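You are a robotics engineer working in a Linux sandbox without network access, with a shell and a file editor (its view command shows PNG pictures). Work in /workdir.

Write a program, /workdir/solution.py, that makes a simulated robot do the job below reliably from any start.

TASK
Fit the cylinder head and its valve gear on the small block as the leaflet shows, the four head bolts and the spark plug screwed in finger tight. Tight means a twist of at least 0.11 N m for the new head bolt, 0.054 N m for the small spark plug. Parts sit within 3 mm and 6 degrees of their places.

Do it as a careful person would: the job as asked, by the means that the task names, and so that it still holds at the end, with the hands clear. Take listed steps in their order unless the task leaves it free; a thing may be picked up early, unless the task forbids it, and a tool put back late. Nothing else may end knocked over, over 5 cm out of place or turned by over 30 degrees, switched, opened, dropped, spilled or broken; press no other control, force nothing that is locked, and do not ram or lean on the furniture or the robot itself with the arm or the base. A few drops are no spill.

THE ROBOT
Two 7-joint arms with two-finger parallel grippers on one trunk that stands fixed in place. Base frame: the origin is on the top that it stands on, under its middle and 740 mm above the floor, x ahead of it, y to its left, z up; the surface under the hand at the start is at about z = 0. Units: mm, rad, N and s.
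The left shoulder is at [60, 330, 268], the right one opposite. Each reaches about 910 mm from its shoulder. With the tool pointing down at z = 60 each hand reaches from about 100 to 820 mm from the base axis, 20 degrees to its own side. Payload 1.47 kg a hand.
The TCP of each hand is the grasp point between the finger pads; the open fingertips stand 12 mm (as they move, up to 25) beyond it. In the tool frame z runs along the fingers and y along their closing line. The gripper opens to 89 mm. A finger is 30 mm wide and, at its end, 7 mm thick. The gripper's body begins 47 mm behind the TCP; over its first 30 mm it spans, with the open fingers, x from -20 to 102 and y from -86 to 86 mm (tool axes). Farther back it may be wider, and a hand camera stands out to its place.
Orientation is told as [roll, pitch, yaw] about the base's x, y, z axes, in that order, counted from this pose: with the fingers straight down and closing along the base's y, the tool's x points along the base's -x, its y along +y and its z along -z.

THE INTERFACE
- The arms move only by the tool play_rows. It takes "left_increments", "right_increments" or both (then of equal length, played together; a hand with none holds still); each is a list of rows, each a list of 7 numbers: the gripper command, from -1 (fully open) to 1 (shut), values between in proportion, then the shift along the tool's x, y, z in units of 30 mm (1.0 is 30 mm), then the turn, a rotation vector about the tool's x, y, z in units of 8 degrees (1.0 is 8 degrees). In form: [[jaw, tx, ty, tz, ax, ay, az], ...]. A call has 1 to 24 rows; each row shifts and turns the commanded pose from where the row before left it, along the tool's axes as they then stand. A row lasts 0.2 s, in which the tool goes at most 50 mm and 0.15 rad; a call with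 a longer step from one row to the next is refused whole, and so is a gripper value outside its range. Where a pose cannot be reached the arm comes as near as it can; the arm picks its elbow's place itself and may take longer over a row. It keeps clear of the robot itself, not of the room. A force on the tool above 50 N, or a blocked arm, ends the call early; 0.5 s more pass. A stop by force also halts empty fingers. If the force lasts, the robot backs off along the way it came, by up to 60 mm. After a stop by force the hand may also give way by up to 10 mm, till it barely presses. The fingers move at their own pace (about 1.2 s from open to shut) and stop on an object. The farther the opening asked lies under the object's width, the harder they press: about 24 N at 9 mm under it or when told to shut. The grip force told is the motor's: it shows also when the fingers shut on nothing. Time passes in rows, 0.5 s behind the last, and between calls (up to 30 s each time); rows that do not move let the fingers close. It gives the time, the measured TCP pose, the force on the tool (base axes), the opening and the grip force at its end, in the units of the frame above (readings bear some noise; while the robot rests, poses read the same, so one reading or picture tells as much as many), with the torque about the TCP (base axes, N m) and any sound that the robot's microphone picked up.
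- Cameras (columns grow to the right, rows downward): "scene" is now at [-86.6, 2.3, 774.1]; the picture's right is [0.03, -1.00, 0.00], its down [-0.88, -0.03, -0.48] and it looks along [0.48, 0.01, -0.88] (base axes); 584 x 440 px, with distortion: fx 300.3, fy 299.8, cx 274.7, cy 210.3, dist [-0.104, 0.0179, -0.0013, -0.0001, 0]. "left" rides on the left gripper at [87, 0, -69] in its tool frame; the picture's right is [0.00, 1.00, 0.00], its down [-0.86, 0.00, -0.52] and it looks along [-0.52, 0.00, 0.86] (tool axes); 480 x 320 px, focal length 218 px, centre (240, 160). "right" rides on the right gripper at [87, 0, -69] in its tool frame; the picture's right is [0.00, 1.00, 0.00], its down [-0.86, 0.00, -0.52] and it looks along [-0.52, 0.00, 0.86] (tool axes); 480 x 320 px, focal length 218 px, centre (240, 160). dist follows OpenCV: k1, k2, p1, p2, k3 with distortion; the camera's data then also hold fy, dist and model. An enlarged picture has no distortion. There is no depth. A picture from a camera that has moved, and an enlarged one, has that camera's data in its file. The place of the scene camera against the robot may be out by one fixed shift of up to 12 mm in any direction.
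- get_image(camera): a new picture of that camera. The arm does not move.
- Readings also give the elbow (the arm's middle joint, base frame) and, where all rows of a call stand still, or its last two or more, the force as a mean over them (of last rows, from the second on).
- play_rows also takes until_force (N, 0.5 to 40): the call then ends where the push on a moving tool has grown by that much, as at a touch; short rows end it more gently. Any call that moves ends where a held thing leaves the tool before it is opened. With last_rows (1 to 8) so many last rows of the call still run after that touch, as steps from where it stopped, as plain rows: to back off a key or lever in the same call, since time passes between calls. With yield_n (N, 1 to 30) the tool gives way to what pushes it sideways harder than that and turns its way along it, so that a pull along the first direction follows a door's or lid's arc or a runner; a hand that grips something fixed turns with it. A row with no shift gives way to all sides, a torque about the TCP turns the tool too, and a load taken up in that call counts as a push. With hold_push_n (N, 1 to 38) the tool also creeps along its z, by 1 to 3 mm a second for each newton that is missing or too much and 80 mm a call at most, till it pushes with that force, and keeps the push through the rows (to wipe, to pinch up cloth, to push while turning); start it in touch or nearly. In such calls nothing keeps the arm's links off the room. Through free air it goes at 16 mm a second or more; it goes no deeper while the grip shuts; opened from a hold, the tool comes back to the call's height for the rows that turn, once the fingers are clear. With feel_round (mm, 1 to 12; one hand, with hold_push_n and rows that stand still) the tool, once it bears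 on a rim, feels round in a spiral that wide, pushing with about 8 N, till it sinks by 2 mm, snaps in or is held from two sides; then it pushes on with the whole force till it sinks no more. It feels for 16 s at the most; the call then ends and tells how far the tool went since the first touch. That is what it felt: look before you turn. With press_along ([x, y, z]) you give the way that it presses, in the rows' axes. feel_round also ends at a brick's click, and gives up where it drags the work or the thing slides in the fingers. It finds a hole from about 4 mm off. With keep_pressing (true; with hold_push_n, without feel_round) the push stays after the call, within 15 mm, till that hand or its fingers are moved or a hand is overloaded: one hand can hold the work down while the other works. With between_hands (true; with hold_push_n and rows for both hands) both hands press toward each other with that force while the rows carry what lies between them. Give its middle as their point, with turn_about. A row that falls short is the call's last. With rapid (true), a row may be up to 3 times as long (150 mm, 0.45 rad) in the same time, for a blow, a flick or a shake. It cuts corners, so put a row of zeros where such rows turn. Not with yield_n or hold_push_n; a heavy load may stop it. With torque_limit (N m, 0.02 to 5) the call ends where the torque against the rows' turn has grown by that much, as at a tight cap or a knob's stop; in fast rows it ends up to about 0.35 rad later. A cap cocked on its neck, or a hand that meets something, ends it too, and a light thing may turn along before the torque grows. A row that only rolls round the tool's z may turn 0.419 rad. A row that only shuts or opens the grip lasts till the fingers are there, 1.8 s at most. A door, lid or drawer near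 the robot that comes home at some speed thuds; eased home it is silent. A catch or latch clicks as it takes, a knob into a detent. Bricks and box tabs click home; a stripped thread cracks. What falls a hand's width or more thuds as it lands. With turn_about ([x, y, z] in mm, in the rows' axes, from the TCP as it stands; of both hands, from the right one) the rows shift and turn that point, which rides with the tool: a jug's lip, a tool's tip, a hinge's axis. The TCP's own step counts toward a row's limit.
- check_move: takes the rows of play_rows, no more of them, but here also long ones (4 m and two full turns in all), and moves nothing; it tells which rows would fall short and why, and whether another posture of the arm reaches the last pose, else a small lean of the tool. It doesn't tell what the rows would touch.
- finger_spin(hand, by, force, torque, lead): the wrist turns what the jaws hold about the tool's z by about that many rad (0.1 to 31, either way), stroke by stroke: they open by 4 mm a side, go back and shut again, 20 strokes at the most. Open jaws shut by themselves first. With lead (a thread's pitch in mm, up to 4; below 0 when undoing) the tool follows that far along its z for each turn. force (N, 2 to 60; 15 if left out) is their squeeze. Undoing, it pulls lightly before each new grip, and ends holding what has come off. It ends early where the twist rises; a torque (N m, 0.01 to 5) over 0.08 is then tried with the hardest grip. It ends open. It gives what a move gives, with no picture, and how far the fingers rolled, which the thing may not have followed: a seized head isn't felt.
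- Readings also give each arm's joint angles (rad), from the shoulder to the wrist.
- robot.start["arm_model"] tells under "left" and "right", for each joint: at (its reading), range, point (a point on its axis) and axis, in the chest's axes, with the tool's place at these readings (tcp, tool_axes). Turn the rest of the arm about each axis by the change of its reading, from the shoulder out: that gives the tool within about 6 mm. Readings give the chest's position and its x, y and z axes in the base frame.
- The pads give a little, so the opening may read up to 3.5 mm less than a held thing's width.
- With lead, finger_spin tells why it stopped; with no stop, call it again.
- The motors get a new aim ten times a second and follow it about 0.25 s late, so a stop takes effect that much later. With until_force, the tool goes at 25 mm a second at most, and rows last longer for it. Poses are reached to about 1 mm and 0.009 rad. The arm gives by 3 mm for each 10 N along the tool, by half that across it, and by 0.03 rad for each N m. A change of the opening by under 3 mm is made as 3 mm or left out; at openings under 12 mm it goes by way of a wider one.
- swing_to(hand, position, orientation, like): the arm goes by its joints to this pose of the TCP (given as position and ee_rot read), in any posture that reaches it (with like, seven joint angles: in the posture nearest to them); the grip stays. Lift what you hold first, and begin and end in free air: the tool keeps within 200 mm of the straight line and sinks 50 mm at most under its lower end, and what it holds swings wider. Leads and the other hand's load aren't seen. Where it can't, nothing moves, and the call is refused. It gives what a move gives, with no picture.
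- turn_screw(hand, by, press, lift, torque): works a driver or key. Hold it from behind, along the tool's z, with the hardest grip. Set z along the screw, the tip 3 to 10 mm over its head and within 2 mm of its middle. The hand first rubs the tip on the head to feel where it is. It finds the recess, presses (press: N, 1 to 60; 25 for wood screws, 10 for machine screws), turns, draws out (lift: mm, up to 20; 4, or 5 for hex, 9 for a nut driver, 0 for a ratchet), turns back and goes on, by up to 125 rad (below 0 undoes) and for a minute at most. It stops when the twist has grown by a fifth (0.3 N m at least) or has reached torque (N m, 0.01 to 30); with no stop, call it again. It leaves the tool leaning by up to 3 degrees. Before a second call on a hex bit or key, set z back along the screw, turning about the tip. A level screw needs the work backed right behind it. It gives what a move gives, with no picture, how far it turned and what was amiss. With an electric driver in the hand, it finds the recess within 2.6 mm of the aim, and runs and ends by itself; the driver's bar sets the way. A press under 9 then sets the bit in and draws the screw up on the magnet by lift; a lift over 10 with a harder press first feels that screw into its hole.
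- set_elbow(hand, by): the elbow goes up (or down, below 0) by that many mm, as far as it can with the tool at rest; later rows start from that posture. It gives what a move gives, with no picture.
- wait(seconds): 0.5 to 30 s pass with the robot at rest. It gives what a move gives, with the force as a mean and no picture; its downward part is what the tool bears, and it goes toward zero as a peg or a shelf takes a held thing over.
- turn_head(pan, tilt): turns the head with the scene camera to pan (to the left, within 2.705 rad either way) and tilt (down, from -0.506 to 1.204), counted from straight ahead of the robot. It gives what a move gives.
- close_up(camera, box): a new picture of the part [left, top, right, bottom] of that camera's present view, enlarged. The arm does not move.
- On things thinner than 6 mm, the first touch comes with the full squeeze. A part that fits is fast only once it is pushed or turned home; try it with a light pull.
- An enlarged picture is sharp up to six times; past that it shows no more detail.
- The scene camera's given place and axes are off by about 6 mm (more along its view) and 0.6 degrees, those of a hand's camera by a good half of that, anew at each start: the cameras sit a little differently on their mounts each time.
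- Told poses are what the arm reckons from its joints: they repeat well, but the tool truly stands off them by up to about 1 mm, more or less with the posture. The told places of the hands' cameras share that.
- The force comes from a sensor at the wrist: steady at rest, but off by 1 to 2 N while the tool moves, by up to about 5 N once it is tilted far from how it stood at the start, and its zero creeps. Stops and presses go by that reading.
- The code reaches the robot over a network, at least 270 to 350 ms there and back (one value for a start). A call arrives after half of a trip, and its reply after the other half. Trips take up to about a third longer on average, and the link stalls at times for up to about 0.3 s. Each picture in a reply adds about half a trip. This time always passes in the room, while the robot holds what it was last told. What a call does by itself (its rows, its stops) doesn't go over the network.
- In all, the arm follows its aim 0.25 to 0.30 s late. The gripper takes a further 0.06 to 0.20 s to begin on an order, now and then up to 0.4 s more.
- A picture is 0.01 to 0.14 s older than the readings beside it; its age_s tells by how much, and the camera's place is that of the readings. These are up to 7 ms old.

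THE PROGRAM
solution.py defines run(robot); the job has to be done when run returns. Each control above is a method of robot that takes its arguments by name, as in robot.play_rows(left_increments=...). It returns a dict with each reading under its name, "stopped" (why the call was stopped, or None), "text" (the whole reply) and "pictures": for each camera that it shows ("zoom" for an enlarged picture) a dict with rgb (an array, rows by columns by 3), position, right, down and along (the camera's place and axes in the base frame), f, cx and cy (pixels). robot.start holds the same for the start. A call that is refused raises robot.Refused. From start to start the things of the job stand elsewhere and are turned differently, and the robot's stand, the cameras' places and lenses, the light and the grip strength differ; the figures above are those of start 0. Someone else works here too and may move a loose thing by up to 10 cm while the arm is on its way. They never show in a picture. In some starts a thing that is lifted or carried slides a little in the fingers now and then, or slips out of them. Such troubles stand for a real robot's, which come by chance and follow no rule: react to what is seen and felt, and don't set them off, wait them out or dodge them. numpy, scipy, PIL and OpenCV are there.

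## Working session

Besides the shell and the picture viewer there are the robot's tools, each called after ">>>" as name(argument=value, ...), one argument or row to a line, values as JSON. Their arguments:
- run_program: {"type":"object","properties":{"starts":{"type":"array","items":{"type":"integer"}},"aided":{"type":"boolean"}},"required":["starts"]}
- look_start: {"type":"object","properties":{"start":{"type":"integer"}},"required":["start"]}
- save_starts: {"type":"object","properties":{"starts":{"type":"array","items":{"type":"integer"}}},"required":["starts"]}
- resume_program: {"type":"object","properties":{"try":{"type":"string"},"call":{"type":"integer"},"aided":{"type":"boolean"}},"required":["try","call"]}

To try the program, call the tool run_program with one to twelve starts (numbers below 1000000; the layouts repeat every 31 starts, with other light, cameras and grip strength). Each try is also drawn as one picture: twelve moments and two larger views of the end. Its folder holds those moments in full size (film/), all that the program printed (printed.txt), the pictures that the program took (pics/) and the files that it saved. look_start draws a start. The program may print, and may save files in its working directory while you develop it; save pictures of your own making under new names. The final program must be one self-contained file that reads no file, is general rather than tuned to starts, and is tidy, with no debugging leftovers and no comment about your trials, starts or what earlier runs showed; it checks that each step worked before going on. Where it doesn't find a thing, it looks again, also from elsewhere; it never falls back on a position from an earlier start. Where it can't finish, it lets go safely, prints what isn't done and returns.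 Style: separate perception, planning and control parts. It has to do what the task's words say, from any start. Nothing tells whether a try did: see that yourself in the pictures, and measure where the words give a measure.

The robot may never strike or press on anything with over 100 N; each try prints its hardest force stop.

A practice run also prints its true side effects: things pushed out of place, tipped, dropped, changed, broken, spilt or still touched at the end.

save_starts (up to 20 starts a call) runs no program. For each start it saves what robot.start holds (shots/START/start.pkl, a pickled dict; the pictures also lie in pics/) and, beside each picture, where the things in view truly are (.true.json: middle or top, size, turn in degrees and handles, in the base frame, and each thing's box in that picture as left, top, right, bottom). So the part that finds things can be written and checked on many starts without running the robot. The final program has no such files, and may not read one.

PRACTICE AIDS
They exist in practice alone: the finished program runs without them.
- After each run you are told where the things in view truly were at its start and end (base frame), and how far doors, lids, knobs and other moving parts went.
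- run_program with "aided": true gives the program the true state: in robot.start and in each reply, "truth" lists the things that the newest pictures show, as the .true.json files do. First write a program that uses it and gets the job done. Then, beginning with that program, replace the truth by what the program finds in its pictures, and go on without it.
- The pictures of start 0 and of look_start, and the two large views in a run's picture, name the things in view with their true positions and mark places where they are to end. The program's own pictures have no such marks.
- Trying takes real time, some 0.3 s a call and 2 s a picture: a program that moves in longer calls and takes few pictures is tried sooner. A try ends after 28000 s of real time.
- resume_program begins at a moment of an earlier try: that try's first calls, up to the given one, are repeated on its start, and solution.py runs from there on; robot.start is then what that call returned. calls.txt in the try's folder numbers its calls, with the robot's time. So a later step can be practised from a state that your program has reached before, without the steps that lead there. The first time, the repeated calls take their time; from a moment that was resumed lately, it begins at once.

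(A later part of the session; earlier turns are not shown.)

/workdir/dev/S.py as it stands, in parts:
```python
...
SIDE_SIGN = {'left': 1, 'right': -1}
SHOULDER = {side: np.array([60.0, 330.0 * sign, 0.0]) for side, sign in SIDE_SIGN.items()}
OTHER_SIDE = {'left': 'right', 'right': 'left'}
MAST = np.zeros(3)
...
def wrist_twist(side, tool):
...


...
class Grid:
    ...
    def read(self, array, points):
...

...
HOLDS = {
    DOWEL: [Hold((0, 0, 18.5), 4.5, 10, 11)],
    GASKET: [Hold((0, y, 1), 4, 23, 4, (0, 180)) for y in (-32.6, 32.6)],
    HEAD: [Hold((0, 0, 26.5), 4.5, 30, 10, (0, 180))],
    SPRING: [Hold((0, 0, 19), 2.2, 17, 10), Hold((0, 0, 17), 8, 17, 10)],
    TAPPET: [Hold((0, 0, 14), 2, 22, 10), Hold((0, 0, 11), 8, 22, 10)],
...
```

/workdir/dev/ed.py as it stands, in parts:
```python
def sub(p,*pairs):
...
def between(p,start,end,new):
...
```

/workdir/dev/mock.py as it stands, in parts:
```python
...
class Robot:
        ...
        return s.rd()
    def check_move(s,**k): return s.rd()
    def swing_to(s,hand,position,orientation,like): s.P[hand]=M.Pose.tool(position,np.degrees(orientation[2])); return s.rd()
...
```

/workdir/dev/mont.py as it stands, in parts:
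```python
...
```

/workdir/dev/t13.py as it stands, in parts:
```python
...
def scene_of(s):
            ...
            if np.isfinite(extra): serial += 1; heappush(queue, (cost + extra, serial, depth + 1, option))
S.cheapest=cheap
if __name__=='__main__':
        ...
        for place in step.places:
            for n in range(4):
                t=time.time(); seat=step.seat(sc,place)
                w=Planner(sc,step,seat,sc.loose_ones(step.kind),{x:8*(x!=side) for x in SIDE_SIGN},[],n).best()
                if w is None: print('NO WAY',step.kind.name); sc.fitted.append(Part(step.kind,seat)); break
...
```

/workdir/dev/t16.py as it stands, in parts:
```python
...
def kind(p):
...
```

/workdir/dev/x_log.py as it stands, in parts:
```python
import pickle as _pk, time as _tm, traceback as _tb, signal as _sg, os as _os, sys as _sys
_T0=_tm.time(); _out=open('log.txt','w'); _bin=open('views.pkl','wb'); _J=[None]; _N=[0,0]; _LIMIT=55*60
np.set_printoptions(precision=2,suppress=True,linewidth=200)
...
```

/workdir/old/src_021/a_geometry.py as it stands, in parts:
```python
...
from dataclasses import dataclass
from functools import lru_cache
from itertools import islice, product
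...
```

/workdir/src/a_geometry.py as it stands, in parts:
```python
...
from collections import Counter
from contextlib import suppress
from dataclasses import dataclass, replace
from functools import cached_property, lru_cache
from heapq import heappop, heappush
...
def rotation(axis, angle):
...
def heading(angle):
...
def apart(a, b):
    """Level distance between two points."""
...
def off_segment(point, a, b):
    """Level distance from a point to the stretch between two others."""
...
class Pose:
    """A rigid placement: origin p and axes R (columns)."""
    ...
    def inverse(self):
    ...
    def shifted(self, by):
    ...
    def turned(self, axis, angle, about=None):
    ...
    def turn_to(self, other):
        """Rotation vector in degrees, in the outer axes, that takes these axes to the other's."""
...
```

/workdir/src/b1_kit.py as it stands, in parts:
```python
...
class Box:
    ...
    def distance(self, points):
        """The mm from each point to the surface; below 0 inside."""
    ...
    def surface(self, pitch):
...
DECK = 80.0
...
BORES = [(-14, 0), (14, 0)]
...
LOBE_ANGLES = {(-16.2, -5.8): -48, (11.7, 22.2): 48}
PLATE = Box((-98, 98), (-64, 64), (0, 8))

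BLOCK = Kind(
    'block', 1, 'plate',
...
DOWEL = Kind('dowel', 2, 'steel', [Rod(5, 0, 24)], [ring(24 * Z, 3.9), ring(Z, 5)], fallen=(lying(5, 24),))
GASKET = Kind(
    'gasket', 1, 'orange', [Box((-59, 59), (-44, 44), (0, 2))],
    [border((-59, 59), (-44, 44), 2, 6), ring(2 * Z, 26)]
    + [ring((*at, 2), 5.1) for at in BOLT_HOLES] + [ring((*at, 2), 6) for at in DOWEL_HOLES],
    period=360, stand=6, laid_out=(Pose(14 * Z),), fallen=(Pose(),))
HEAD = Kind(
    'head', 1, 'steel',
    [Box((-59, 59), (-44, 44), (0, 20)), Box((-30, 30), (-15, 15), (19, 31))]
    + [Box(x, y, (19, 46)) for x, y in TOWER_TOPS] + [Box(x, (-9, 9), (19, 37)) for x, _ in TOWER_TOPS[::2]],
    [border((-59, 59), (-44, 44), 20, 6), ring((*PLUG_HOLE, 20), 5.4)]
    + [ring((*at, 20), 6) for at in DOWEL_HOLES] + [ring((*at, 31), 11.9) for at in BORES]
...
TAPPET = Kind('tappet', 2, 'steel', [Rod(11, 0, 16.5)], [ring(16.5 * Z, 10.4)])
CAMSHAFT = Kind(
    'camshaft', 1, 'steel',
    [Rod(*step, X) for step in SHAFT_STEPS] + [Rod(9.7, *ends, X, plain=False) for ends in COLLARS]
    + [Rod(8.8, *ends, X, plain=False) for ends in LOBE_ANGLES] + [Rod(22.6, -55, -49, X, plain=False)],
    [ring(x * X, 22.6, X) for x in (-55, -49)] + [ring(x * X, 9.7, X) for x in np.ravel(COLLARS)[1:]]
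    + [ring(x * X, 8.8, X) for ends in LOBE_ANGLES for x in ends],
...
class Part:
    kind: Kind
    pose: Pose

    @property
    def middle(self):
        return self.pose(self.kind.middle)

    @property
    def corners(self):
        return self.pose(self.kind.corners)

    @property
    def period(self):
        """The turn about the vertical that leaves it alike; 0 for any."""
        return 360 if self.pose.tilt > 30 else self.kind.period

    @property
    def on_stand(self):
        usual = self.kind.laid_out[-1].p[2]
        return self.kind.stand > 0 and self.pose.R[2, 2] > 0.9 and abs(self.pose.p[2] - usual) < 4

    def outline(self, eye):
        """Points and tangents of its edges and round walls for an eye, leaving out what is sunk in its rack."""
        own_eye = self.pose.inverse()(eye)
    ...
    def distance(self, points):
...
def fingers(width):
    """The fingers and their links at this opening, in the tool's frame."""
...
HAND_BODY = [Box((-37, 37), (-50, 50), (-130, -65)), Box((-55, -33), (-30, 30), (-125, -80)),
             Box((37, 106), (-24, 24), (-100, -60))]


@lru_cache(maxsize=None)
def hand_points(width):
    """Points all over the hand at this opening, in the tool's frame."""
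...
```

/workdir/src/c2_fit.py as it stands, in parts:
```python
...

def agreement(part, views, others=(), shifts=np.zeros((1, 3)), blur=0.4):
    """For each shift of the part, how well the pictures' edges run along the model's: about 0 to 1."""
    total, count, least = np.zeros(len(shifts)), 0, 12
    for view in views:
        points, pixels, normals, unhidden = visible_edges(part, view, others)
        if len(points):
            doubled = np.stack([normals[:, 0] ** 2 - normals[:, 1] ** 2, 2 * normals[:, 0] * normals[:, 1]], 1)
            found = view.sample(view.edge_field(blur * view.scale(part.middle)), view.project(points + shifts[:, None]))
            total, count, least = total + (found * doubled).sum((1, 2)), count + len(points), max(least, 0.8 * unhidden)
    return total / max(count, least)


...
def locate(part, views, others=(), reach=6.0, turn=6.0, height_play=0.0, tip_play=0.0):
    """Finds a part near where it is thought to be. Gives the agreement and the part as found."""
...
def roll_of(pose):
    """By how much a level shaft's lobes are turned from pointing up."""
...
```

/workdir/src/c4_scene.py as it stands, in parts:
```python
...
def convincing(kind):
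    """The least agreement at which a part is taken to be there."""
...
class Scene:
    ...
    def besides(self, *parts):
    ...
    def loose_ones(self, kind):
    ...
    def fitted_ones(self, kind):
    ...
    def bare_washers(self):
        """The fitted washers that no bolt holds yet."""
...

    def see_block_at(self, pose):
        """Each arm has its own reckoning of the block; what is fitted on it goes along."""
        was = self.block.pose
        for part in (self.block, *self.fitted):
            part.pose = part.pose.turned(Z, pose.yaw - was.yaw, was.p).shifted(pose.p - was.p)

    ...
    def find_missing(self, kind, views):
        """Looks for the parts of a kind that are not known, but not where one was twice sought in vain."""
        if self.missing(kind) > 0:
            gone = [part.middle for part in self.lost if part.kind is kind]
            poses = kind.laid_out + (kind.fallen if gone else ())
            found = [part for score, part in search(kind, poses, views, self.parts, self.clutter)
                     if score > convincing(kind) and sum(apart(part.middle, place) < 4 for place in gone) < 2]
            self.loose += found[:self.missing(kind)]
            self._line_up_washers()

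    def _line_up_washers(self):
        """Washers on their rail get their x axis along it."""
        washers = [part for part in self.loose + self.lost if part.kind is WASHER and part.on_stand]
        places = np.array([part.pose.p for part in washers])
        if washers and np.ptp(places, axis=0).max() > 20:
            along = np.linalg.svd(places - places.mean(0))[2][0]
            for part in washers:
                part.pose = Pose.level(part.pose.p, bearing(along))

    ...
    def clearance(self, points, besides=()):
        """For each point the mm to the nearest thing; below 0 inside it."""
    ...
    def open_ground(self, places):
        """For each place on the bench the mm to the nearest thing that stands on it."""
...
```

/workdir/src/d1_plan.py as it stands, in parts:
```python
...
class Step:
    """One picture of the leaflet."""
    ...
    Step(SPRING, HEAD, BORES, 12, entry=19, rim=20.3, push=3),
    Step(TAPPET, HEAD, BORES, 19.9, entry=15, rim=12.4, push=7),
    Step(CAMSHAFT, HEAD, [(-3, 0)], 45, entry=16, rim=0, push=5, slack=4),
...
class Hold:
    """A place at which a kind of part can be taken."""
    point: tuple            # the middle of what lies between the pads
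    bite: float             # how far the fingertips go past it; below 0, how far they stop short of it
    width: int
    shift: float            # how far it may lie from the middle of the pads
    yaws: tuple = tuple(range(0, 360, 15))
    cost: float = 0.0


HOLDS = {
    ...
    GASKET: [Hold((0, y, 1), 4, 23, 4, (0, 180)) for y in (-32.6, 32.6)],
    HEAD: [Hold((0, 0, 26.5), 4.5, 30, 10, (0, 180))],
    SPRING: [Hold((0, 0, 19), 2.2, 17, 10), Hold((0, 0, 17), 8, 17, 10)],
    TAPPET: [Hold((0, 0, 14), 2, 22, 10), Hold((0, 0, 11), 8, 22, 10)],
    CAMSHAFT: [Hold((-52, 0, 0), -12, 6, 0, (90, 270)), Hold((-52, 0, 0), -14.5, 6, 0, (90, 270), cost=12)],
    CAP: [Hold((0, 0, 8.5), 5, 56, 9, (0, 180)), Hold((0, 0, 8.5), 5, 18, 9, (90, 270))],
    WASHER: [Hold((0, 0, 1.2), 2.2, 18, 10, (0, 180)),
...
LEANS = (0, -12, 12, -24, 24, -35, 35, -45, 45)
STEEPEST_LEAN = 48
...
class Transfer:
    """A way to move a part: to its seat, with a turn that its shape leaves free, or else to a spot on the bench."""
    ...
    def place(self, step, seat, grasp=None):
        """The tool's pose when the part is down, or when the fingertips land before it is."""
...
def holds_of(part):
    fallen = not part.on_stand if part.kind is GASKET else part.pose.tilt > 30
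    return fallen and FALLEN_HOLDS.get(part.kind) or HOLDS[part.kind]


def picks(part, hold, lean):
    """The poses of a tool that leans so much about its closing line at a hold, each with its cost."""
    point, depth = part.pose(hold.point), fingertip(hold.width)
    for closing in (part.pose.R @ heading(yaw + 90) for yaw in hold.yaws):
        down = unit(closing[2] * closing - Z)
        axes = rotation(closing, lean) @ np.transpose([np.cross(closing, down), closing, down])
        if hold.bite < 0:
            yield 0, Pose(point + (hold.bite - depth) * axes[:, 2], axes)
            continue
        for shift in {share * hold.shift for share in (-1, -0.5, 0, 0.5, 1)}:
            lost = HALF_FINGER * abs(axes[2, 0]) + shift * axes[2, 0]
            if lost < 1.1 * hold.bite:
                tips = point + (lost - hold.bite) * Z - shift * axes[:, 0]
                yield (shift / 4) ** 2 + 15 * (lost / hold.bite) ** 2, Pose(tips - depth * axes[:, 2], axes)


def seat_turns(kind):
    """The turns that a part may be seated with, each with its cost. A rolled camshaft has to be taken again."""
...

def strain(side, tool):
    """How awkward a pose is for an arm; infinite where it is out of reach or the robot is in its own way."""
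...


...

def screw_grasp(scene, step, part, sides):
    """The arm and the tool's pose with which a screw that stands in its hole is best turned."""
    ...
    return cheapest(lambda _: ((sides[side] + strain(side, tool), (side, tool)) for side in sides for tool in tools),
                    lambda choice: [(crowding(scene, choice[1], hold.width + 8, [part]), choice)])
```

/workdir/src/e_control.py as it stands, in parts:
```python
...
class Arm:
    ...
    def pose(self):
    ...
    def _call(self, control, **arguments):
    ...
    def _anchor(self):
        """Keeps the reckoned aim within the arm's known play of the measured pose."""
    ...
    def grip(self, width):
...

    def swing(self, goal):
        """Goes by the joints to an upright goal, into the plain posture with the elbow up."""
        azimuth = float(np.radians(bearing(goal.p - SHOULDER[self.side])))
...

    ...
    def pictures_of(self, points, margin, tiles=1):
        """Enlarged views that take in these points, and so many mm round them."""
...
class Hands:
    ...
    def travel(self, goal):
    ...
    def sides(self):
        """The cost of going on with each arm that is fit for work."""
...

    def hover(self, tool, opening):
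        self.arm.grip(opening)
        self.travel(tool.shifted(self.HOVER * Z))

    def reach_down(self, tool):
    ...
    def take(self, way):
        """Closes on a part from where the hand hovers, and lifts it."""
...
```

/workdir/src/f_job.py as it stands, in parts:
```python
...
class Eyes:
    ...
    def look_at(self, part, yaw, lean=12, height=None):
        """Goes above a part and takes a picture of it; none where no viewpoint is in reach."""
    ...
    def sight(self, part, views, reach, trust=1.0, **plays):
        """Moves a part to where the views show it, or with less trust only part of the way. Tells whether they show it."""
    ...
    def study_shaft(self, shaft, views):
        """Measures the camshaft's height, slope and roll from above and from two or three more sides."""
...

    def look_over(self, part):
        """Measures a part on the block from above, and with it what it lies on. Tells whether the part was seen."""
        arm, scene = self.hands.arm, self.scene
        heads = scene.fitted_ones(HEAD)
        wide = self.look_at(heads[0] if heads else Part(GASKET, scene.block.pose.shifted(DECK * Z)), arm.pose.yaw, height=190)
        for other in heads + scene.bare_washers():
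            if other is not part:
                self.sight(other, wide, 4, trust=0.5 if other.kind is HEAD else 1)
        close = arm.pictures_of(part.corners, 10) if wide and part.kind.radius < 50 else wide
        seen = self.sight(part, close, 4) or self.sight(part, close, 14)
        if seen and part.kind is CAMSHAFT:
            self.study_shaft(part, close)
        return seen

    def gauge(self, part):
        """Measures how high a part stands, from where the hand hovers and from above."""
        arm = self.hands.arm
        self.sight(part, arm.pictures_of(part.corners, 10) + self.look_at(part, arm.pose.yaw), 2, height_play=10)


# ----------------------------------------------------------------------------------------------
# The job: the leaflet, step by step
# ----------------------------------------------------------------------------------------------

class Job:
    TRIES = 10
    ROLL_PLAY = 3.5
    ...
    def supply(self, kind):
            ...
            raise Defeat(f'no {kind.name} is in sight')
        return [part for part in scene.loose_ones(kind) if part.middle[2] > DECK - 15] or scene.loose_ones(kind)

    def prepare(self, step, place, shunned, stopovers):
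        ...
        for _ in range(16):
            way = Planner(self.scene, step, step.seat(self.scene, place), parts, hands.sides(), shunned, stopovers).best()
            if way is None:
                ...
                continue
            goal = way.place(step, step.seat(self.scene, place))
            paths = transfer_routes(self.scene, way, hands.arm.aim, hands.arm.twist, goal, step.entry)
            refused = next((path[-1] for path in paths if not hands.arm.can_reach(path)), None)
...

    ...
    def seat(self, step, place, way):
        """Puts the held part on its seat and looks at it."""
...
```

```bash
cd /workdir/dev; cat > e1.py <<'E'
from ed import *
# --- perception
sub('b1_kit.py',
("PLATE = Box((-98, 98), (-64, 64), (0, 8))\n","PLATE = Box((-98, 98), (-64, 64), (0, 8))\nLETTERING = Box((-24, 24), (-64, -47), (0, 24))\n"),
("""    @property
    def on_stand(self):
        usual = self.kind.laid_out[-1].p[2]
        return self.kind.stand > 0 and self.pose.R[2, 2] > 0.9 and abs(self.pose.p[2] - usual) < 4
""","""    @property
    def on_stand(self):
        usual = self.kind.laid_out[-1].p[2]
        return self.kind.stand > 0 and self.pose.R[2, 2] > 0.9 and abs(self.pose.p[2] - usual) < 4

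    @property
    def on_side(self):
        return self.kind is not CAMSHAFT and self.pose.tilt > 30

    @property
    def on_block(self):
        return self.middle[2] > DECK - 15
"""))
sub('c2_fit.py',
("""def agreement(part, views, others=(), shifts=np.zeros((1, 3)), blur=0.4):
    \"\"\"For each shift of the part, how well the pictures' edges run along the model's: about 0 to 1.\"\"\"
""","""def agreement(part, views, others=(), shifts=np.zeros((1, 3)), blur=0.4):
    \"\"\"For each shift of the part, how well the pictures' edges run along the model's: about 0 to 1.

    The ends of a part on its side count as much as its flanks, or any straight edge would pass for it.
    \"\"\"
"""),
("""2 * normals[:, 0] * normals[:, 1]], 1)
""","""2 * normals[:, 0] * normals[:, 1]], 1)
            if part.on_side:
                common = doubled.mean(0)
                doubled = (doubled - common) / max(0.3, 1 - common @ common)
"""))
sub('c4_scene.py',
("""                     if score > convincing(kind) and sum(apart(part.middle, place) < 4 for place in gone) < 2]
""","""                     if score > convincing(kind) + 0.17 * self._on_lettering(part)
                     and sum(apart(part.middle, place) < 4 for place in gone) < 2]
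"""),
("""    def _line_up_washers(self):
""","""    def _on_lettering(self, part):
        \"\"\"The white letters on the block's plate look much like a small steel part.\"\"\"
        return LETTERING.distance(self.block.pose.inverse()(part.middle)) < 0

    def _line_up_washers(self):
"""),
("""    def see_block_at(self, pose):
""","""    def supposing(self, part, instead):
        \"\"\"The scene as it would be with one loose part in the place of another.\"\"\"
        scene = copy(self)
        scene.loose = [part if other is instead else other for other in self.loose]
        return scene

    def see_block_at(self, pose):
"""))
sub('a_geometry.py',("from contextlib import suppress\n","from contextlib import suppress\nfrom copy import copy\n"))
# --- planning
sub('d1_plan.py',
("Step(TAPPET, HEAD, BORES, 19.9, entry=15, rim=12.4, push=7),","Step(TAPPET, HEAD, BORES, 19.9, entry=15, rim=11.6, push=4, play=2.2),"),
("    cost: float = 0.0\n","    cost: float = 0.0\n    seats: bool = True      # whether the part can go to its seat in this hold, or only to the bench\n"),
("    HEAD: [Hold((0, 0, 26.5), 4.5, 30, 10, (0, 180))],\n","    HEAD: [Hold((0, 0, 26.5), 4.5, 30, 10, (0, 180))] + [Hold((x, 0, 40), 7, 18, 4, (90, 270), seats=False) for x in (-38, 38)],\n"),
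("    TAPPET: [Hold((0, 0, 14), 2, 22, 10), Hold((0, 0, 11), 8, 22, 10)],\n","    TAPPET: [Hold((0, 0, 12.5), 4, 22, 10), Hold((0, 0, 11), 8, 22, 10)],\n"),
("""Hold((-52, 0, 0), -14.5, 6, 0, (90, 270), cost=12)],
""","""Hold((-52, 0, 0), -14.5, 6, 0, (90, 270), cost=12),
               Hold((41, 0, 0), 7, 19, 3, (0, 180), seats=False)],
"""),
("""    fallen = not part.on_stand if part.kind is GASKET else part.pose.tilt > 30
""","""    fallen = not part.on_stand if part.kind is GASKET else part.on_side
"""),
("""    for closing in (part.pose.R @ heading(yaw + 90) for yaw in hold.yaws):
""","""    unrolled = part.pose.R @ rotation(X, -roll_of(part.pose) * (part.kind is CAMSHAFT))
    for closing in (unrolled @ heading(yaw + 90) for yaw in hold.yaws):
"""))
between('d1_plan.py','def strain(side, tool):','def screw_grasp(','''def bench_poses(part):
    """The poses about the origin that a part can be set down in: upright if it needs no rack, and as it lies."""
    poses = [] if part.kind.stand else [Pose()]
    if (part.kind.stand or part.on_side) and not (part.on_stand or part.on_block):
        poses.append(part.pose.shifted(-np.array([*part.middle[:2], part.corners[:, 2].min()])))
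    return [pose.turned(Z, yaw, np.zeros(3)) for pose in poses for yaw in range(0, 360, 60)]


def strain(side, tool):
    """How awkward a pose is for an arm; infinite where it is out of reach or the robot is in its own way."""
    wrist = tool(-200 * Z) - 200 * Z
    radius, twist = apart(wrist, SHOULDER[side]), abs(wrist_twist(side, tool))
    heights = (30, 130, 250, 370, 430)
    spare = min(radius - np.interp(wrist[2], heights, (172, 150, 130, 110, 110)),
                np.interp(wrist[2], heights, (722, 715, 680, 620, 570)) - radius)
    by_other, by_mast = apart(wrist, SHOULDER[OTHER_SIDE[side]]), off_segment(MAST, SHOULDER[side], wrist)
    by_foot = np.hypot(*(tool(HAND_CORNERS) - SHOULDER['left' if tool.p[1] > 0 else 'right']).T[:2]).min()
    if spare < 0 or twist > 170 or tool.tilt > STEEPEST_LEAN or by_other < 175 or by_mast < 105 or by_foot < 66:
        return np.inf
    excesses = ((50 - spare) / 7, twist / 90, (twist - 135) / 4, (270 - by_other) / 8, (135 - by_mast) / 3, (90 - by_foot) / 1.5)
    return sum(max(0, excess) ** 2 for excess in excesses)


def crowding(scene, tool, width, besides):
    """The cost of how near the hand comes to other things, the fingers and the rest of it taken apart."""
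    points = hand_points(width)
    room = scene.clearance(tool(points), besides)
    cost = 0.0 if room.min() > -4 else np.inf
    for part, needed, wanted in ((points[:, 2] > -22, 1, 5), (points[:, 2] <= -22, 3, 18)):
        least = room[part].min()
        cost += 30 * max(0, 1 - least / wanted) ** 2 + 40 * max(0, needed - least) + np.maximum(wanted - room[part], 0).mean()
    return cost


def cheapest(*stages):
    """The least total cost of a chain of choices, and its last choice.

    Each stage gives the (cost, choice) pairs that can follow a choice of the stage before.
    """
    queue, serial = [(0.0, 0, 0, None)], 0
    while queue:
        cost, _, depth, choice = heappop(queue)
        if depth == len(stages):
            return cost, choice
        for extra, option in stages[depth](choice):
            if np.isfinite(extra):
                serial += 1
                heappush(queue, (cost + extra, serial, depth + 1, option))
    return np.inf, None


class Planner:
    """Finds the easiest way to bring one of some parts to a seat, or to where it is easier to take."""

    STOPOVER_COSTS = (80, 350, np.inf)

    def __init__(self, scene, step, seat, parts, sides, shunned, stopovers):
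        self.scene, self.step, self.seat, self.parts = scene, step, seat, parts
        self.sides = sides          # the cost of using each arm
        self.shunned = shunned      # arms and poses that did not work
        self.stopover_cost = self.STOPOVER_COSTS[stopovers]
        self.turns, self.spots, self.end_costs = seat_turns(step.kind), {}, {}

    def best(self):
        return cheapest(self._holds, self._picks, self._openings, self._aims, self._ends, self._room_at_end)

    def _reach(self, side, tool):
        return strain(side, tool) + sum(
            15 + 150 * max(0, 1 - np.linalg.norm(other.turn_to(tool)) / 40)
            for other_side, other in self.shunned if other_side == side and np.linalg.norm(other.p - tool.p) < 45)

    def _open_places(self):
        """A few places on the bench, each with a cost for being tight or far from the middle."""
        places = np.array([(x, y, 0) for x in range(220, 521, 20) for y in range(-340, 341, 20)], float)
        room = self.scene.open_ground(places) - self.step.kind.radius
        costs = np.maximum(0, 80 - room) / 2 + np.maximum(0, abs(places[:, 1]) - 120) / 8
        chosen = []
        for index in np.argsort(costs):
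            if len(chosen) < 4 and room[index] > 10 and all(apart(places[index], place) > 90 for _, place in chosen):
                chosen.append((costs[index], places[index]))
        return chosen

    def _onward_cost(self, part, spot):
        there = Part(part.kind, spot)
        planner = Planner(self.scene.supposing(there, part), self.step, self.seat, [there], self.sides, self.shunned, -1)
        return min(planner.best()[0], 600)

    def _holds(self, _):
        for side, part, lean in product(self.sides, self.parts, LEANS):
            for hold in holds_of(part):
                if hold.seats or np.isfinite(self.stopover_cost):
                    cost = self.sides[side] + hold.cost + 14 * (lean != 0) + (lean / 8) ** 2
                    yield cost, Transfer(side, part, hold, lean)

    def _picks(self, way):
        for cost, tool in picks(way.part, way.hold, way.lean):
            cost += self._reach(way.side, tool)
            for spare in (12, 7):
                yield cost + 12 - spare, replace(way, grasp=way.part.pose.inverse() @ tool, opening=way.hold.width + spare)

    def _openings(self, way):
        through_bore = [way.part] if way.part.kind is GASKET else []
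        yield crowding(self.scene, way.pick, way.opening, through_bore), way

    def _aims(self, way):
        """To the seat or to the bench. A round part that is cocked in its hole is best stood on the bench first."""
        cocked = way.part.on_block and way.part.kind in (DOWEL, TAPPET)
        if way.hold.seats:
            yield 250 * cocked, (way, self._on_seat)
        yield self.stopover_cost, (way, self._on_bench)

    def _on_seat(self, way):
        return [(cost, replace(way, turn=turn)) for cost, turn in self.turns]

    def _on_bench(self, way):
        part = way.part
        if part not in self.spots:
            spots = [(cost, pose.shifted(place)) for cost, place in self._open_places() for pose in bench_poses(part)]
            self.spots[part] = [(cost + self._onward_cost(part, spot), spot) for cost, spot in spots]
        return [(cost, replace(way, spot=spot)) for cost, spot in self.spots[part]]

    def _ends(self, aim):
        way, ends_of = aim
        for cost, end in ends_of(way):
            tool, drop = end.place(self.step, self.seat), end.drop(self.step, self.seat)
            if drop <= (2.5 if end.spot else self.step.drop):
                yield cost + self._reach(way.side, tool) + (tool.tilt / 8) ** 2, end

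    def _room_at_end(self, way):
        tool = way.place(self.step, self.seat).shifted(2 * Z)
        key = (*tool.p.round(1), *tool.R[:, :2].ravel().round(2), way.hold.width)
        if key not in self.end_costs:
            self.end_costs[key] = crowding(self.scene, tool, way.hold.width + 6, self.parts)
        yield self.end_costs[key], way


''')
sub('d1_plan.py',("lambda choice: [(crowding(scene, choice[1], hold.width + 8, [part]), choice)])","lambda choice: [(crowding(scene, choice[1], hold.width + 8, [part]), choice)])[1]"))
sub('b1_kit.py',("""             Box((37, 106), (-24, 24), (-100, -60))]
""","""             Box((37, 106), (-24, 24), (-100, -60))]
HAND_CORNERS = np.vstack([solid.surface(30) for solid in fingers(40).solids + HAND_BODY])
"""))
sub('a_geometry.py',("from functools import cached_property, lru_cache","from functools import lru_cache"))
# --- control
sub('e_control.py',
("""    def swing(self, goal):
""","""    def raise_elbow(self):
        self._call('set_elbow', hand=self.side, by=200)
        self._anchor()

    def swing(self, goal):
"""),
("""    def hover(self, tool, opening):
        self.arm.grip(opening)
        self.travel(tool.shifted(self.HOVER * Z))
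""","""    def mind_elbow(self, tool):
        \"\"\"Near its own shoulder the arm is in its own way unless the elbow is up.\"\"\"
        if apart(tool.p, SHOULDER[self.arm.side]) < 260:
            with suppress(Setback):
                self.arm.raise_elbow()

    def hover(self, tool, opening):
        self.arm.grip(opening)
        self.travel(tool.shifted(self.HOVER * Z))
        self.mind_elbow(tool)
"""))
sub('f_job.py',
("way = Planner(self.scene, step, step.seat(self.scene, place), parts, hands.sides(), shunned, stopovers).best()","_, way = Planner(self.scene, step, step.seat(self.scene, place), parts, hands.sides(), shunned, stopovers).best()"),
("""            goal = way.place(step, step.seat(self.scene, place))
""","""            hands.mind_elbow(way.pick)
            goal = way.place(step, step.seat(self.scene, place))
"""),
("if part.middle[2] > DECK - 15] or","if part.on_block] or"))
between('f_job.py','    def look_over(self, part):','    def gauge(self, part):','''    def look_over(self, part):
        """Measures a part on the block from above, and with it what it lies on. Tells whether the part was seen."""
        arm, scene = self.hands.arm, self.scene
        heads = scene.fitted_ones(HEAD)
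        aslant = arm.pictures_of(part.corners, 10) if part.kind in (DOWEL, TAPPET) else []
        wide = self.look_at((heads or [part])[0], arm.pose.yaw, height=190)
        for other in heads + scene.bare_washers():
            if other is not part:
                self.sight(other, wide, 4, trust=0.5 if other.kind is HEAD else 1)
        close = arm.pictures_of(part.corners, 10) if wide and part.kind.radius < 50 else wide
        if not (self.sight(part, close, 4) or self.sight(part, close, 14)):
            return self.sight(part, self.look_at(part, arm.pose.yaw + 70), 6)
        if part.kind is CAMSHAFT:
            self.study_shaft(part, close)
        elif aslant:
            self.notice_height(part, aslant + close)
        return True

    def notice_height(self, part, views):
        """Lifts a part to where views from two places show it, if it clearly stands higher than it should."""
        others = self.scene.besides(part)
        score, seen = locate(part, views, others, 2, height_play=10)
        if seen.middle[2] > part.middle[2] + 4 and score > agreement(part, views, others)[0] + 0.05:
            part.pose = seen.pose

''')
E
python3 e1.py; sed -i 's/^S.cheapest=cheap$//' t13.py; python3 - <<'E'
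s=open('/workdir/dev/t13.py').read()
s=s.replace("w=Planner(sc,step,seat,sc.loose_ones(step.kind),{x:8*(x!=side) for x in SIDE_SIGN},[],n).best()","last[0],w=Planner(sc,step,seat,sc.loose_ones(step.kind),{x:8*(x!=side) for x in SIDE_SIGN},[],n).best()").replace("for n in range(4)","for n in range(3)")
open('/workdir/dev/t13.py','w').write(s)
E
(python3 t13.py 0 1 2 3 4 5 > /tmp/a.txt 2>&1 & python3 t13.py 6 7 8 9 10 11 > /tmp/b.txt 2>&1; wait); cat /tmp/a.txt /tmp/b.txt
```

```text
== 0 20 [335. -20.   0.] 0s
  dowel left cost396 d462 lean0 hold0 open22 pick s0 c387 place s0 c2 t0 None 3.1s
  plug right cost21 d170 lean-12 hold0 open23 pick s0 c0 place s0 c0 t12 None 0.2s
 dowL2 gasL10 heaL33 sprL6 sprR14 tapR8 tapR8 camL14 capL0 capR31 wasR14 wasR5 wasR5 wasR14 bolR0 bolR0 bolR1 bolR1 Tr1 Tr1 Tr1 Tr1 Tr21
== 1 20 [335. -20.   0.] 0s
  spring right cost77 d115 lean-24 hold0 open29 pick s13 c0 place s3 c3 t24 None 1.5s
  tappet right cost28 d444 lean0 hold0 open34 pick s1 c18 place s0 c6 t0 None 5.0s
  camshaft left cost130 d158 lean0 hold2 open31 pick s9 c0 place s0 c0 t0 [360.   180.    16.46] 0.8s
 dowR10 dowR2 gasR10 heaL13 sprL5 tapR8 camL7 capL8 capL12 wasL24 wasL16 wasR27 wasR28 bolR0 bolR0 bolR0 bolR1 Tr1 Tr1 Tr1 Tr1 pluR0 Tr0
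== 2 20 [335. 181.  -0.] 0s
  head left cost32 d168 lean-12 hold0 open42 pick s4 c0 place s0 c0 t12 None 0.1s
 dowL2 dowL2 gasL11 sprL5 sprL7 tapL9 tapL11 camL6 capL1 capL32 wasL13 wasL10 wasL17 wasL28 bolL0 bolL0 bolL0 bolL0 Tl0 Tl0 Tl0 Tl0 pluL0 Tl0
== 3 20 [337.  30.   0.] 0s
  tappet right cost8 d294 lean0 hold0 open34 pick s0 c0 place s0 c6 t0 None 4.1s
  plug right cost21 d174 lean-12 hold0 open23 pick s0 c0 place s0 c0 t12 None 0.4s
 dowL2 dowR10 gasR10 heaR7 sprR5 sprR11 tapR8 camL14 capL1 capL2 wasL16 wasL7 wasL8 wasL20 bolL1 bolL2 bolL4 bolR8 Tr8 Tr8 Tr8 Tr8 Tr21
== 4 20 [285. -70.  -0.] 0s
  tappet right cost8 d245 lean0 hold0 open34 pick s0 c0 place s0 c6 t0 None 4.8s
  camshaft left cost36 d151 lean-12 hold0 open18 pick s3 c0 place s0 c0 t12 None 0.1s
  cap left cost69 d382 lean12 hold0 open68 pick s1 c30 place s0 c0 t12 None 1.8s
  cap left cost53 d423 lean-12 hold1 open30 pick s2 c0 place s0 c21 t12 None 0.6s
  plug right cost22 d157 lean-12 hold0 open23 pick s1 c0 place s0 c0 t12 None 0.3s
 dowL2 dowR10 gasR10 heaR5 sprR5 sprR6 tapR8 wasL13 wasL8 wasR13 wasR14 bolR0 bolR0 bolR0 bolR0 Tr0 Tr0 Tr0 Tr0 Tr22
== 5 20 [236. 230.   0.] 0s
  dowel right cost35 d192 lean-12 hold0 open22 pick s0 c0 place s1 c0 t12 None 2.4s
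  dowel left cost59 d121 lean-24 hold0 open22 pick s8 c0 place s0 c2 t24 None 0.6s
  spring left cost44 d284 lean-12 hold0 open29 pick s0 c7 place s0 c3 t12 None 5.7s
  plug left cost21 d332 lean-12 hold0 open23 pick s0 c0 place s0 c0 t12 None 0.1s
 gasL29 heaL13 sprL20 tapL9 tapL13 camL9 capL3 capL11 wasL14 wasL7 wasL12 wasL37 bolL0 bolL0 bolL0 bolL9 Tl9 Tl9 Tl9 Tl9 Tl21
== 6 20 [285. 130.   0.] 0s
  head left cost47 d141 lean-24 hold0 open42 pick s0 c0 place s0 c0 t24 None 0.3s
  tappet left cost22 d259 lean0 hold0 open34 pick s2 c6 place s2 c6 t0 None 4.1s
  cap left cost67 d141 lean-12 hold1 open30 pick s14 c0 place s0 c13 t12 None 0.2s
 dowL2 dowL2 gasL11 sprL5 sprL8 tapL9 camL6 capL1 wasL13 wasL15 wasL16 wasL25 bolL0 bolL0 bolL0 bolL0 Tl0 Tl0 Tl0 Tl0 pluL0 Tl0
== 7 20 [285. 230.   0.] 0s
  spring left cost66 d118 lean-24 hold0 open29 pick s10 c0 place s2 c3 t24 None 3.2s
  spring left cost65 d121 lean-24 hold0 open29 pick s10 c0 place s0 c3 t24 None 1.2s
  tappet left cost225 d141 lean45 hold0 open34 pick s112 c10 place s1 c7 t45 None 6.3s
 dowL2 dowL35 gasL11 heaL6 tapL10 camL6 capL1 capL14 wasL13 wasL6 wasL15 wasL25 bolL0 bolL0 bolL0 bolL0 Tl0 Tl0 Tl0 Tl0 pluL0 Tl0
== 8 20 [335. -20.   0.] 0s
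  head left cost35 d175 lean-12 hold0 open42 pick s2 c0 place s5 c0 t12 None 0.3s
  spring right cost54 d159 lean-12 hold0 open29 pick s12 c0 place s3 c3 t12 None 2.5s
  tappet right cost55 d125 lean-24 hold0 open34 pick s4 c0 place s3 c6 t24 None 0.7s
 dowL2 dowL2 gasL10 sprL13 tapR8 camL15 capL1 capL1 wasL24 wasL16 wasR26 wasR26 bolR0 bolR0 bolR0 bolR1 Tr1 Tr1 Tr1 Tr1 pluR0 Tr0
== 9 20 [285. 130.  -0.] 0s
  head left cost39 d164 lean-12 hold0 open42 pick s6 c0 place s2 c0 t12 None 0.5s
  cap left cost44 d147 lean-12 hold0 open68 pick s20 c0 place s0 c0 t12 None 0.1s
 dowL2 dowR27 gasL19 sprL5 sprL5 tapL9 tapR34 camR8 capL9 wasL13 wasL7 wasL8 wasL18 bolL0 bolL0 bolL0 bolL0 Tl0 Tl0 Tl0 Tl0 pluL3 Tl3
== 10 20 [ 335. -219.    0.] 0s
  spring right cost59 d149 lean-24 hold0 open29 pick s3 c0 place s1 c3 t24 None 3.0s
 dowL3 dowR10 gasR10 heaR6 sprR17 tapR9 tapR9 camL22 capL11 capL11 wasR25 wasR16 wasR18 wasR30 bolR0 bolR0 bolR4 bolR8 Tr8 Tr8 Tr8 Tr8 pluR0 Tr0
== 11 20 [ 335. -120.    0.] 0s
  spring right cost65 d119 lean-24 hold0 open29 pick s9 c0 place s2 c3 t24 None 1.3s
  camshaft left cost38 d196 lean-12 hold0 open18 pick s4 c0 place s2 c0 t12 None 0.6s
 dowL2 dowR10 gasR10 heaR7 sprR24 tapR8 tapR8 capL0 capL27 wasR34 wasR19 wasR19 wasR29 bolR0 bolR0 bolR0 bolR0 Tr0 Tr0 Tr0 Tr0 pluR0 Tr0
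```

```bash
cd /workdir; grep -h -E "way (tappet|spring)" runs/024_start7/log.txt runs/022_start7/log.txt | cut -c1-150; grep -h "way camshaft" runs/024_start1/log.txt; cd dev; cat > t34.py <<'E'
from t13 import *
sc=scene_of(7)
for p in sc.loose: 
    if apart(p.middle,SHOULDER['left'])<230: print(p.kind.name,p.middle.round(),round(apart(p.middle,SHOULDER['left'])))
t=min(sc.loose_ones(TAPPET),key=lambda p:apart(p.middle,SHOULDER['left']))
rows=[]
for side in SIDE_SIGN:
  for h,hold in enumerate(HOLDS[TAPPET]):
    for lean in LEANS:
        for c,tool in picks(t,hold,lean):
            s=strain(side,tool)
            if np.isfinite(s):
                w=tool(-200*Z)
                rows.append((c+s+crowding(sc,tool,34,[]),side,h,lean,round(c),round(s),round(wrist_twist(side,tool)),round(np.hypot(*(tool(HAND_CORNERS)-SHOULDER['left']).T[:2]).min()),round(apart(w,SHOULDER['left'])),round(apart(w,MAST)),round(off_segment(MAST,SHOULDER[side],w))))
for r in sorted(rows)[:12]: print(r)
E
python3 t34.py
```

```text
 268   396  404 way spring left lean-24 hold0 tw-11 open29 g[ 1. -1. 46.] crowd0 seat tilt24
 295   435  444 way spring left lean-24 hold0 tw21 open29 g[ 1.  1. 46.] crowd0 seat tilt24
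 321   471  488 way tappet left lean0 hold0 tw-75 open34 g[ 0. -5. 37.] crowd0 seat tilt0
 371   564  628 way tappet left lean45 hold1 tw93 open34 g[ -7. -12.  31.] crowd8 SPOT[ 240. -140.    0.]
 404   630  664 way tappet right lean0 hold0 tw-1 open34 g[ 0. -5. 37.] crowd0 seat tilt0
 269   398  266 way spring left lean-24 hold0 tw-11 open29 g[ 1. -1. 46.] crowd0 seat tilt24
 296   435  290 way spring left lean-24 hold0 tw21 open29 g[ 1.  1. 46.] crowd0 seat tilt24
 324   474  320 way tappet left lean0 hold0 tw-60 open34 g[ 1. -5. 37.] crowd0 seat tilt0
 398   601  391 way tappet left lean-24 hold0 tw-77 open29 g[-0. -1. 41.] crowd286 seat tilt24
 429   670  422 way tappet left lean24 hold0 tw102 open29 g[-0. -1. 41.] crowd338 seat tilt24
 460   724  452 way tappet left lean-24 hold0 tw-77 open29 g[-0. -1. 41.] crowd309 seat tilt24
 472   744  467 way tappet left lean24 hold0 tw103 open29 g[-0. -1. 41.] crowd298 seat tilt24
 499   802  492 way tappet left lean-12 hold0 tw-3 open34 g[-4.  2. 39.] crowd495 seat tilt12
 532   858  561 way tappet left lean-12 hold0 tw42 open34 g[ 0.  0. 39.] crowd494 seat tilt12
 569   930  596 way tappet left lean-12 hold0 tw-48 open34 g[ 0. -0. 39.] crowd478 seat tilt12
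 596   986  621 way tappet left lean-12 hold0 tw12 open34 g[ 0. -0. 39.] crowd495 seat tilt12
 621  1037  672 way tappet left lean-24 hold0 tw57 open34 g[ 1.  1. 41.] crowd565 seat tilt24
 673  1135  715 way tappet left lean24 hold0 tw103 open29 g[-0. -1. 41.] crowd302 seat tilt24
 368   516  624 way camshaft left lean45 hold1 tw111 open18 g[-52.  21. -33.] crowd0 seat tilt37
 424   608  735 way camshaft left lean35 hold1 tw51 open18 g[-52.  35.  18.] crowd8 seat tilt37
 478   690  829 way camshaft left lean0 hold0 tw47 open18 g[-52.  17.  33.] crowd0 seat tilt28
cap [186. 481.   7.] 196
tappet [186. 265.   8.] 141
spring [137. 241.  11.] 118
spring [179. 349.  11.] 121
dowel [256. 308.  18.] 197
(np.float64(119.7657719064699), 'left', 1, 45, 13, 99, 93, 76, 205, 169, 169)
(np.float64(131.67153819567568), 'left', 1, 45, 9, 112, 92, 75, 202, 173, 173)
(np.float64(140.00729209442852), 'left', 0, 45, 18, 112, 92, 75, 202, 173, 173)
(np.float64(144.78346627546526), 'left', 0, -45, 18, 111, -88, 75, 202, 173, 173)
(np.float64(170.0525593623638), 'left', 1, -35, 17, 138, -87, 74, 187, 196, 196)
(np.float64(170.18826155126783), 'left', 1, 35, 17, 138, 93, 74, 187, 196, 196)
(np.float64(179.38038070665797), 'left', 1, -35, 9, 151, -89, 74, 184, 200, 200)
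(np.float64(179.44227240888515), 'left', 1, 35, 9, 151, 91, 74, 184, 200, 200)
(np.float64(204.55998994220923), 'left', 0, 12, 6, 188, -138, 72, 175, 357, 332)
(np.float64(206.199850448884), 'left', 1, 12, 3, 189, -138, 72, 175, 357, 332)
(np.float64(219.64954161393968), 'left', 0, 12, 9, 164, -139, 73, 179, 361, 333)
(np.float64(233.75235257421576), 'left', 1, 12, 2, 165, -139, 73, 179, 361, 333)
```

```bash
cd /workdir; sed -i 's/    def check_move(s,\*\*k): return s.rd()/    def check_move(s,**k): return s.rd()\n    def set_elbow(s,**k): return s.rd()/' dev/mock.py; sed -i 's/_LIMIT=55\*60/_LIMIT=70*60/' dev/x_log.py; time timeout 550 python3 dev/mock.py 1; grep -E "way|SETBACK|END|CRASH|DEFEAT|Error" /tmp/mock/log.txt | cut -c1-150
```

```text
 127    54    1 way dowel right lean0 hold0 tw7 open22 g[ 0.  0. 39.] crowd0 seat tilt0
 151    68    1 way dowel right lean0 hold0 tw-43 open22 g[ 0.  0. 39.] crowd0 seat tilt0
 175    80    2 way gasket right lean0 hold0 tw35 open35 g[  0. -33.  22.] crowd0 seat tilt0
 203    98    2 way head left lean0 hold0 tw-47 open42 g[ 0.  0. 47.] crowd0 seat tilt0
 229   110    4 way spring left lean0 hold0 tw-28 open29 g[ 2. -4. 42.] crowd0 seat tilt0
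 255   128    6 way spring right lean-24 hold0 tw-5 open29 g[ 0.  1. 46.] crowd0 seat tilt24
 280   147    8 way tappet right lean0 hold0 tw-1 open34 g[-1. -5. 33.] crowd0 seat tilt0
 304   160   14 way tappet right lean0 hold0 tw-92 open34 g[ 2. -4. 33.] crowd18 seat tilt0
 344   186   16 way camshaft left lean0 hold2 tw6 open31 g[42.  0. 18.] crowd0 SPOT[220.   200.    16.46]
 378   208   16 way camshaft left lean0 hold0 tw-6 open18 g[-52.  -0.  37.] crowd0 seat tilt0
 417   231   17 way cap left lean0 hold0 tw40 open68 g[ 4. -0. 25.] crowd6 seat tilt0
 443   247   17 way cap left lean0 hold0 tw62 open68 g[-9. -0. 25.] crowd6 seat tilt0
 469   261   19 way washer left lean0 hold1 tw-108 open30 g[ 0.  0. 24.] crowd2 seat tilt0
 492   274   20 way washer left lean0 hold1 tw-110 open30 g[ 0.  0. 24.] crowd2 seat tilt0
 518   296   21 way washer right lean0 hold1 tw131 open30 g[ 0.  0. 24.] crowd5 seat tilt0
 541   311   22 way washer right lean0 hold1 tw140 open30 g[ 0.  0. 24.] crowd4 seat tilt0
 564   323   23 way bolt right lean0 hold0 tw-8 open26 g[  0.   0. 102.] crowd0 seat tilt0
 587   337   23 way bolt right lean0 hold0 tw12 open26 g[  0.   0. 102.] crowd0 seat tilt0
 610   352   23 way bolt right lean0 hold0 tw-30 open26 g[  0.   0. 102.] crowd0 seat tilt0
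 633   368   23 way bolt right lean0 hold0 tw-71 open26 g[  0.   0. 102.] crowd0 seat tilt0
 692   400   23 way plug right lean0 hold0 tw6 open23 g[ 0.  0. 75.] crowd0 seat tilt0
 720   419   24 END []
real	0m24.317s
user	0m21.740s
sys	0m0.166s
```

```bash
cd /workdir; python3 dev/data.py dev/x_log.py; cp -r src old/src_026
```

```text
(no output)
```

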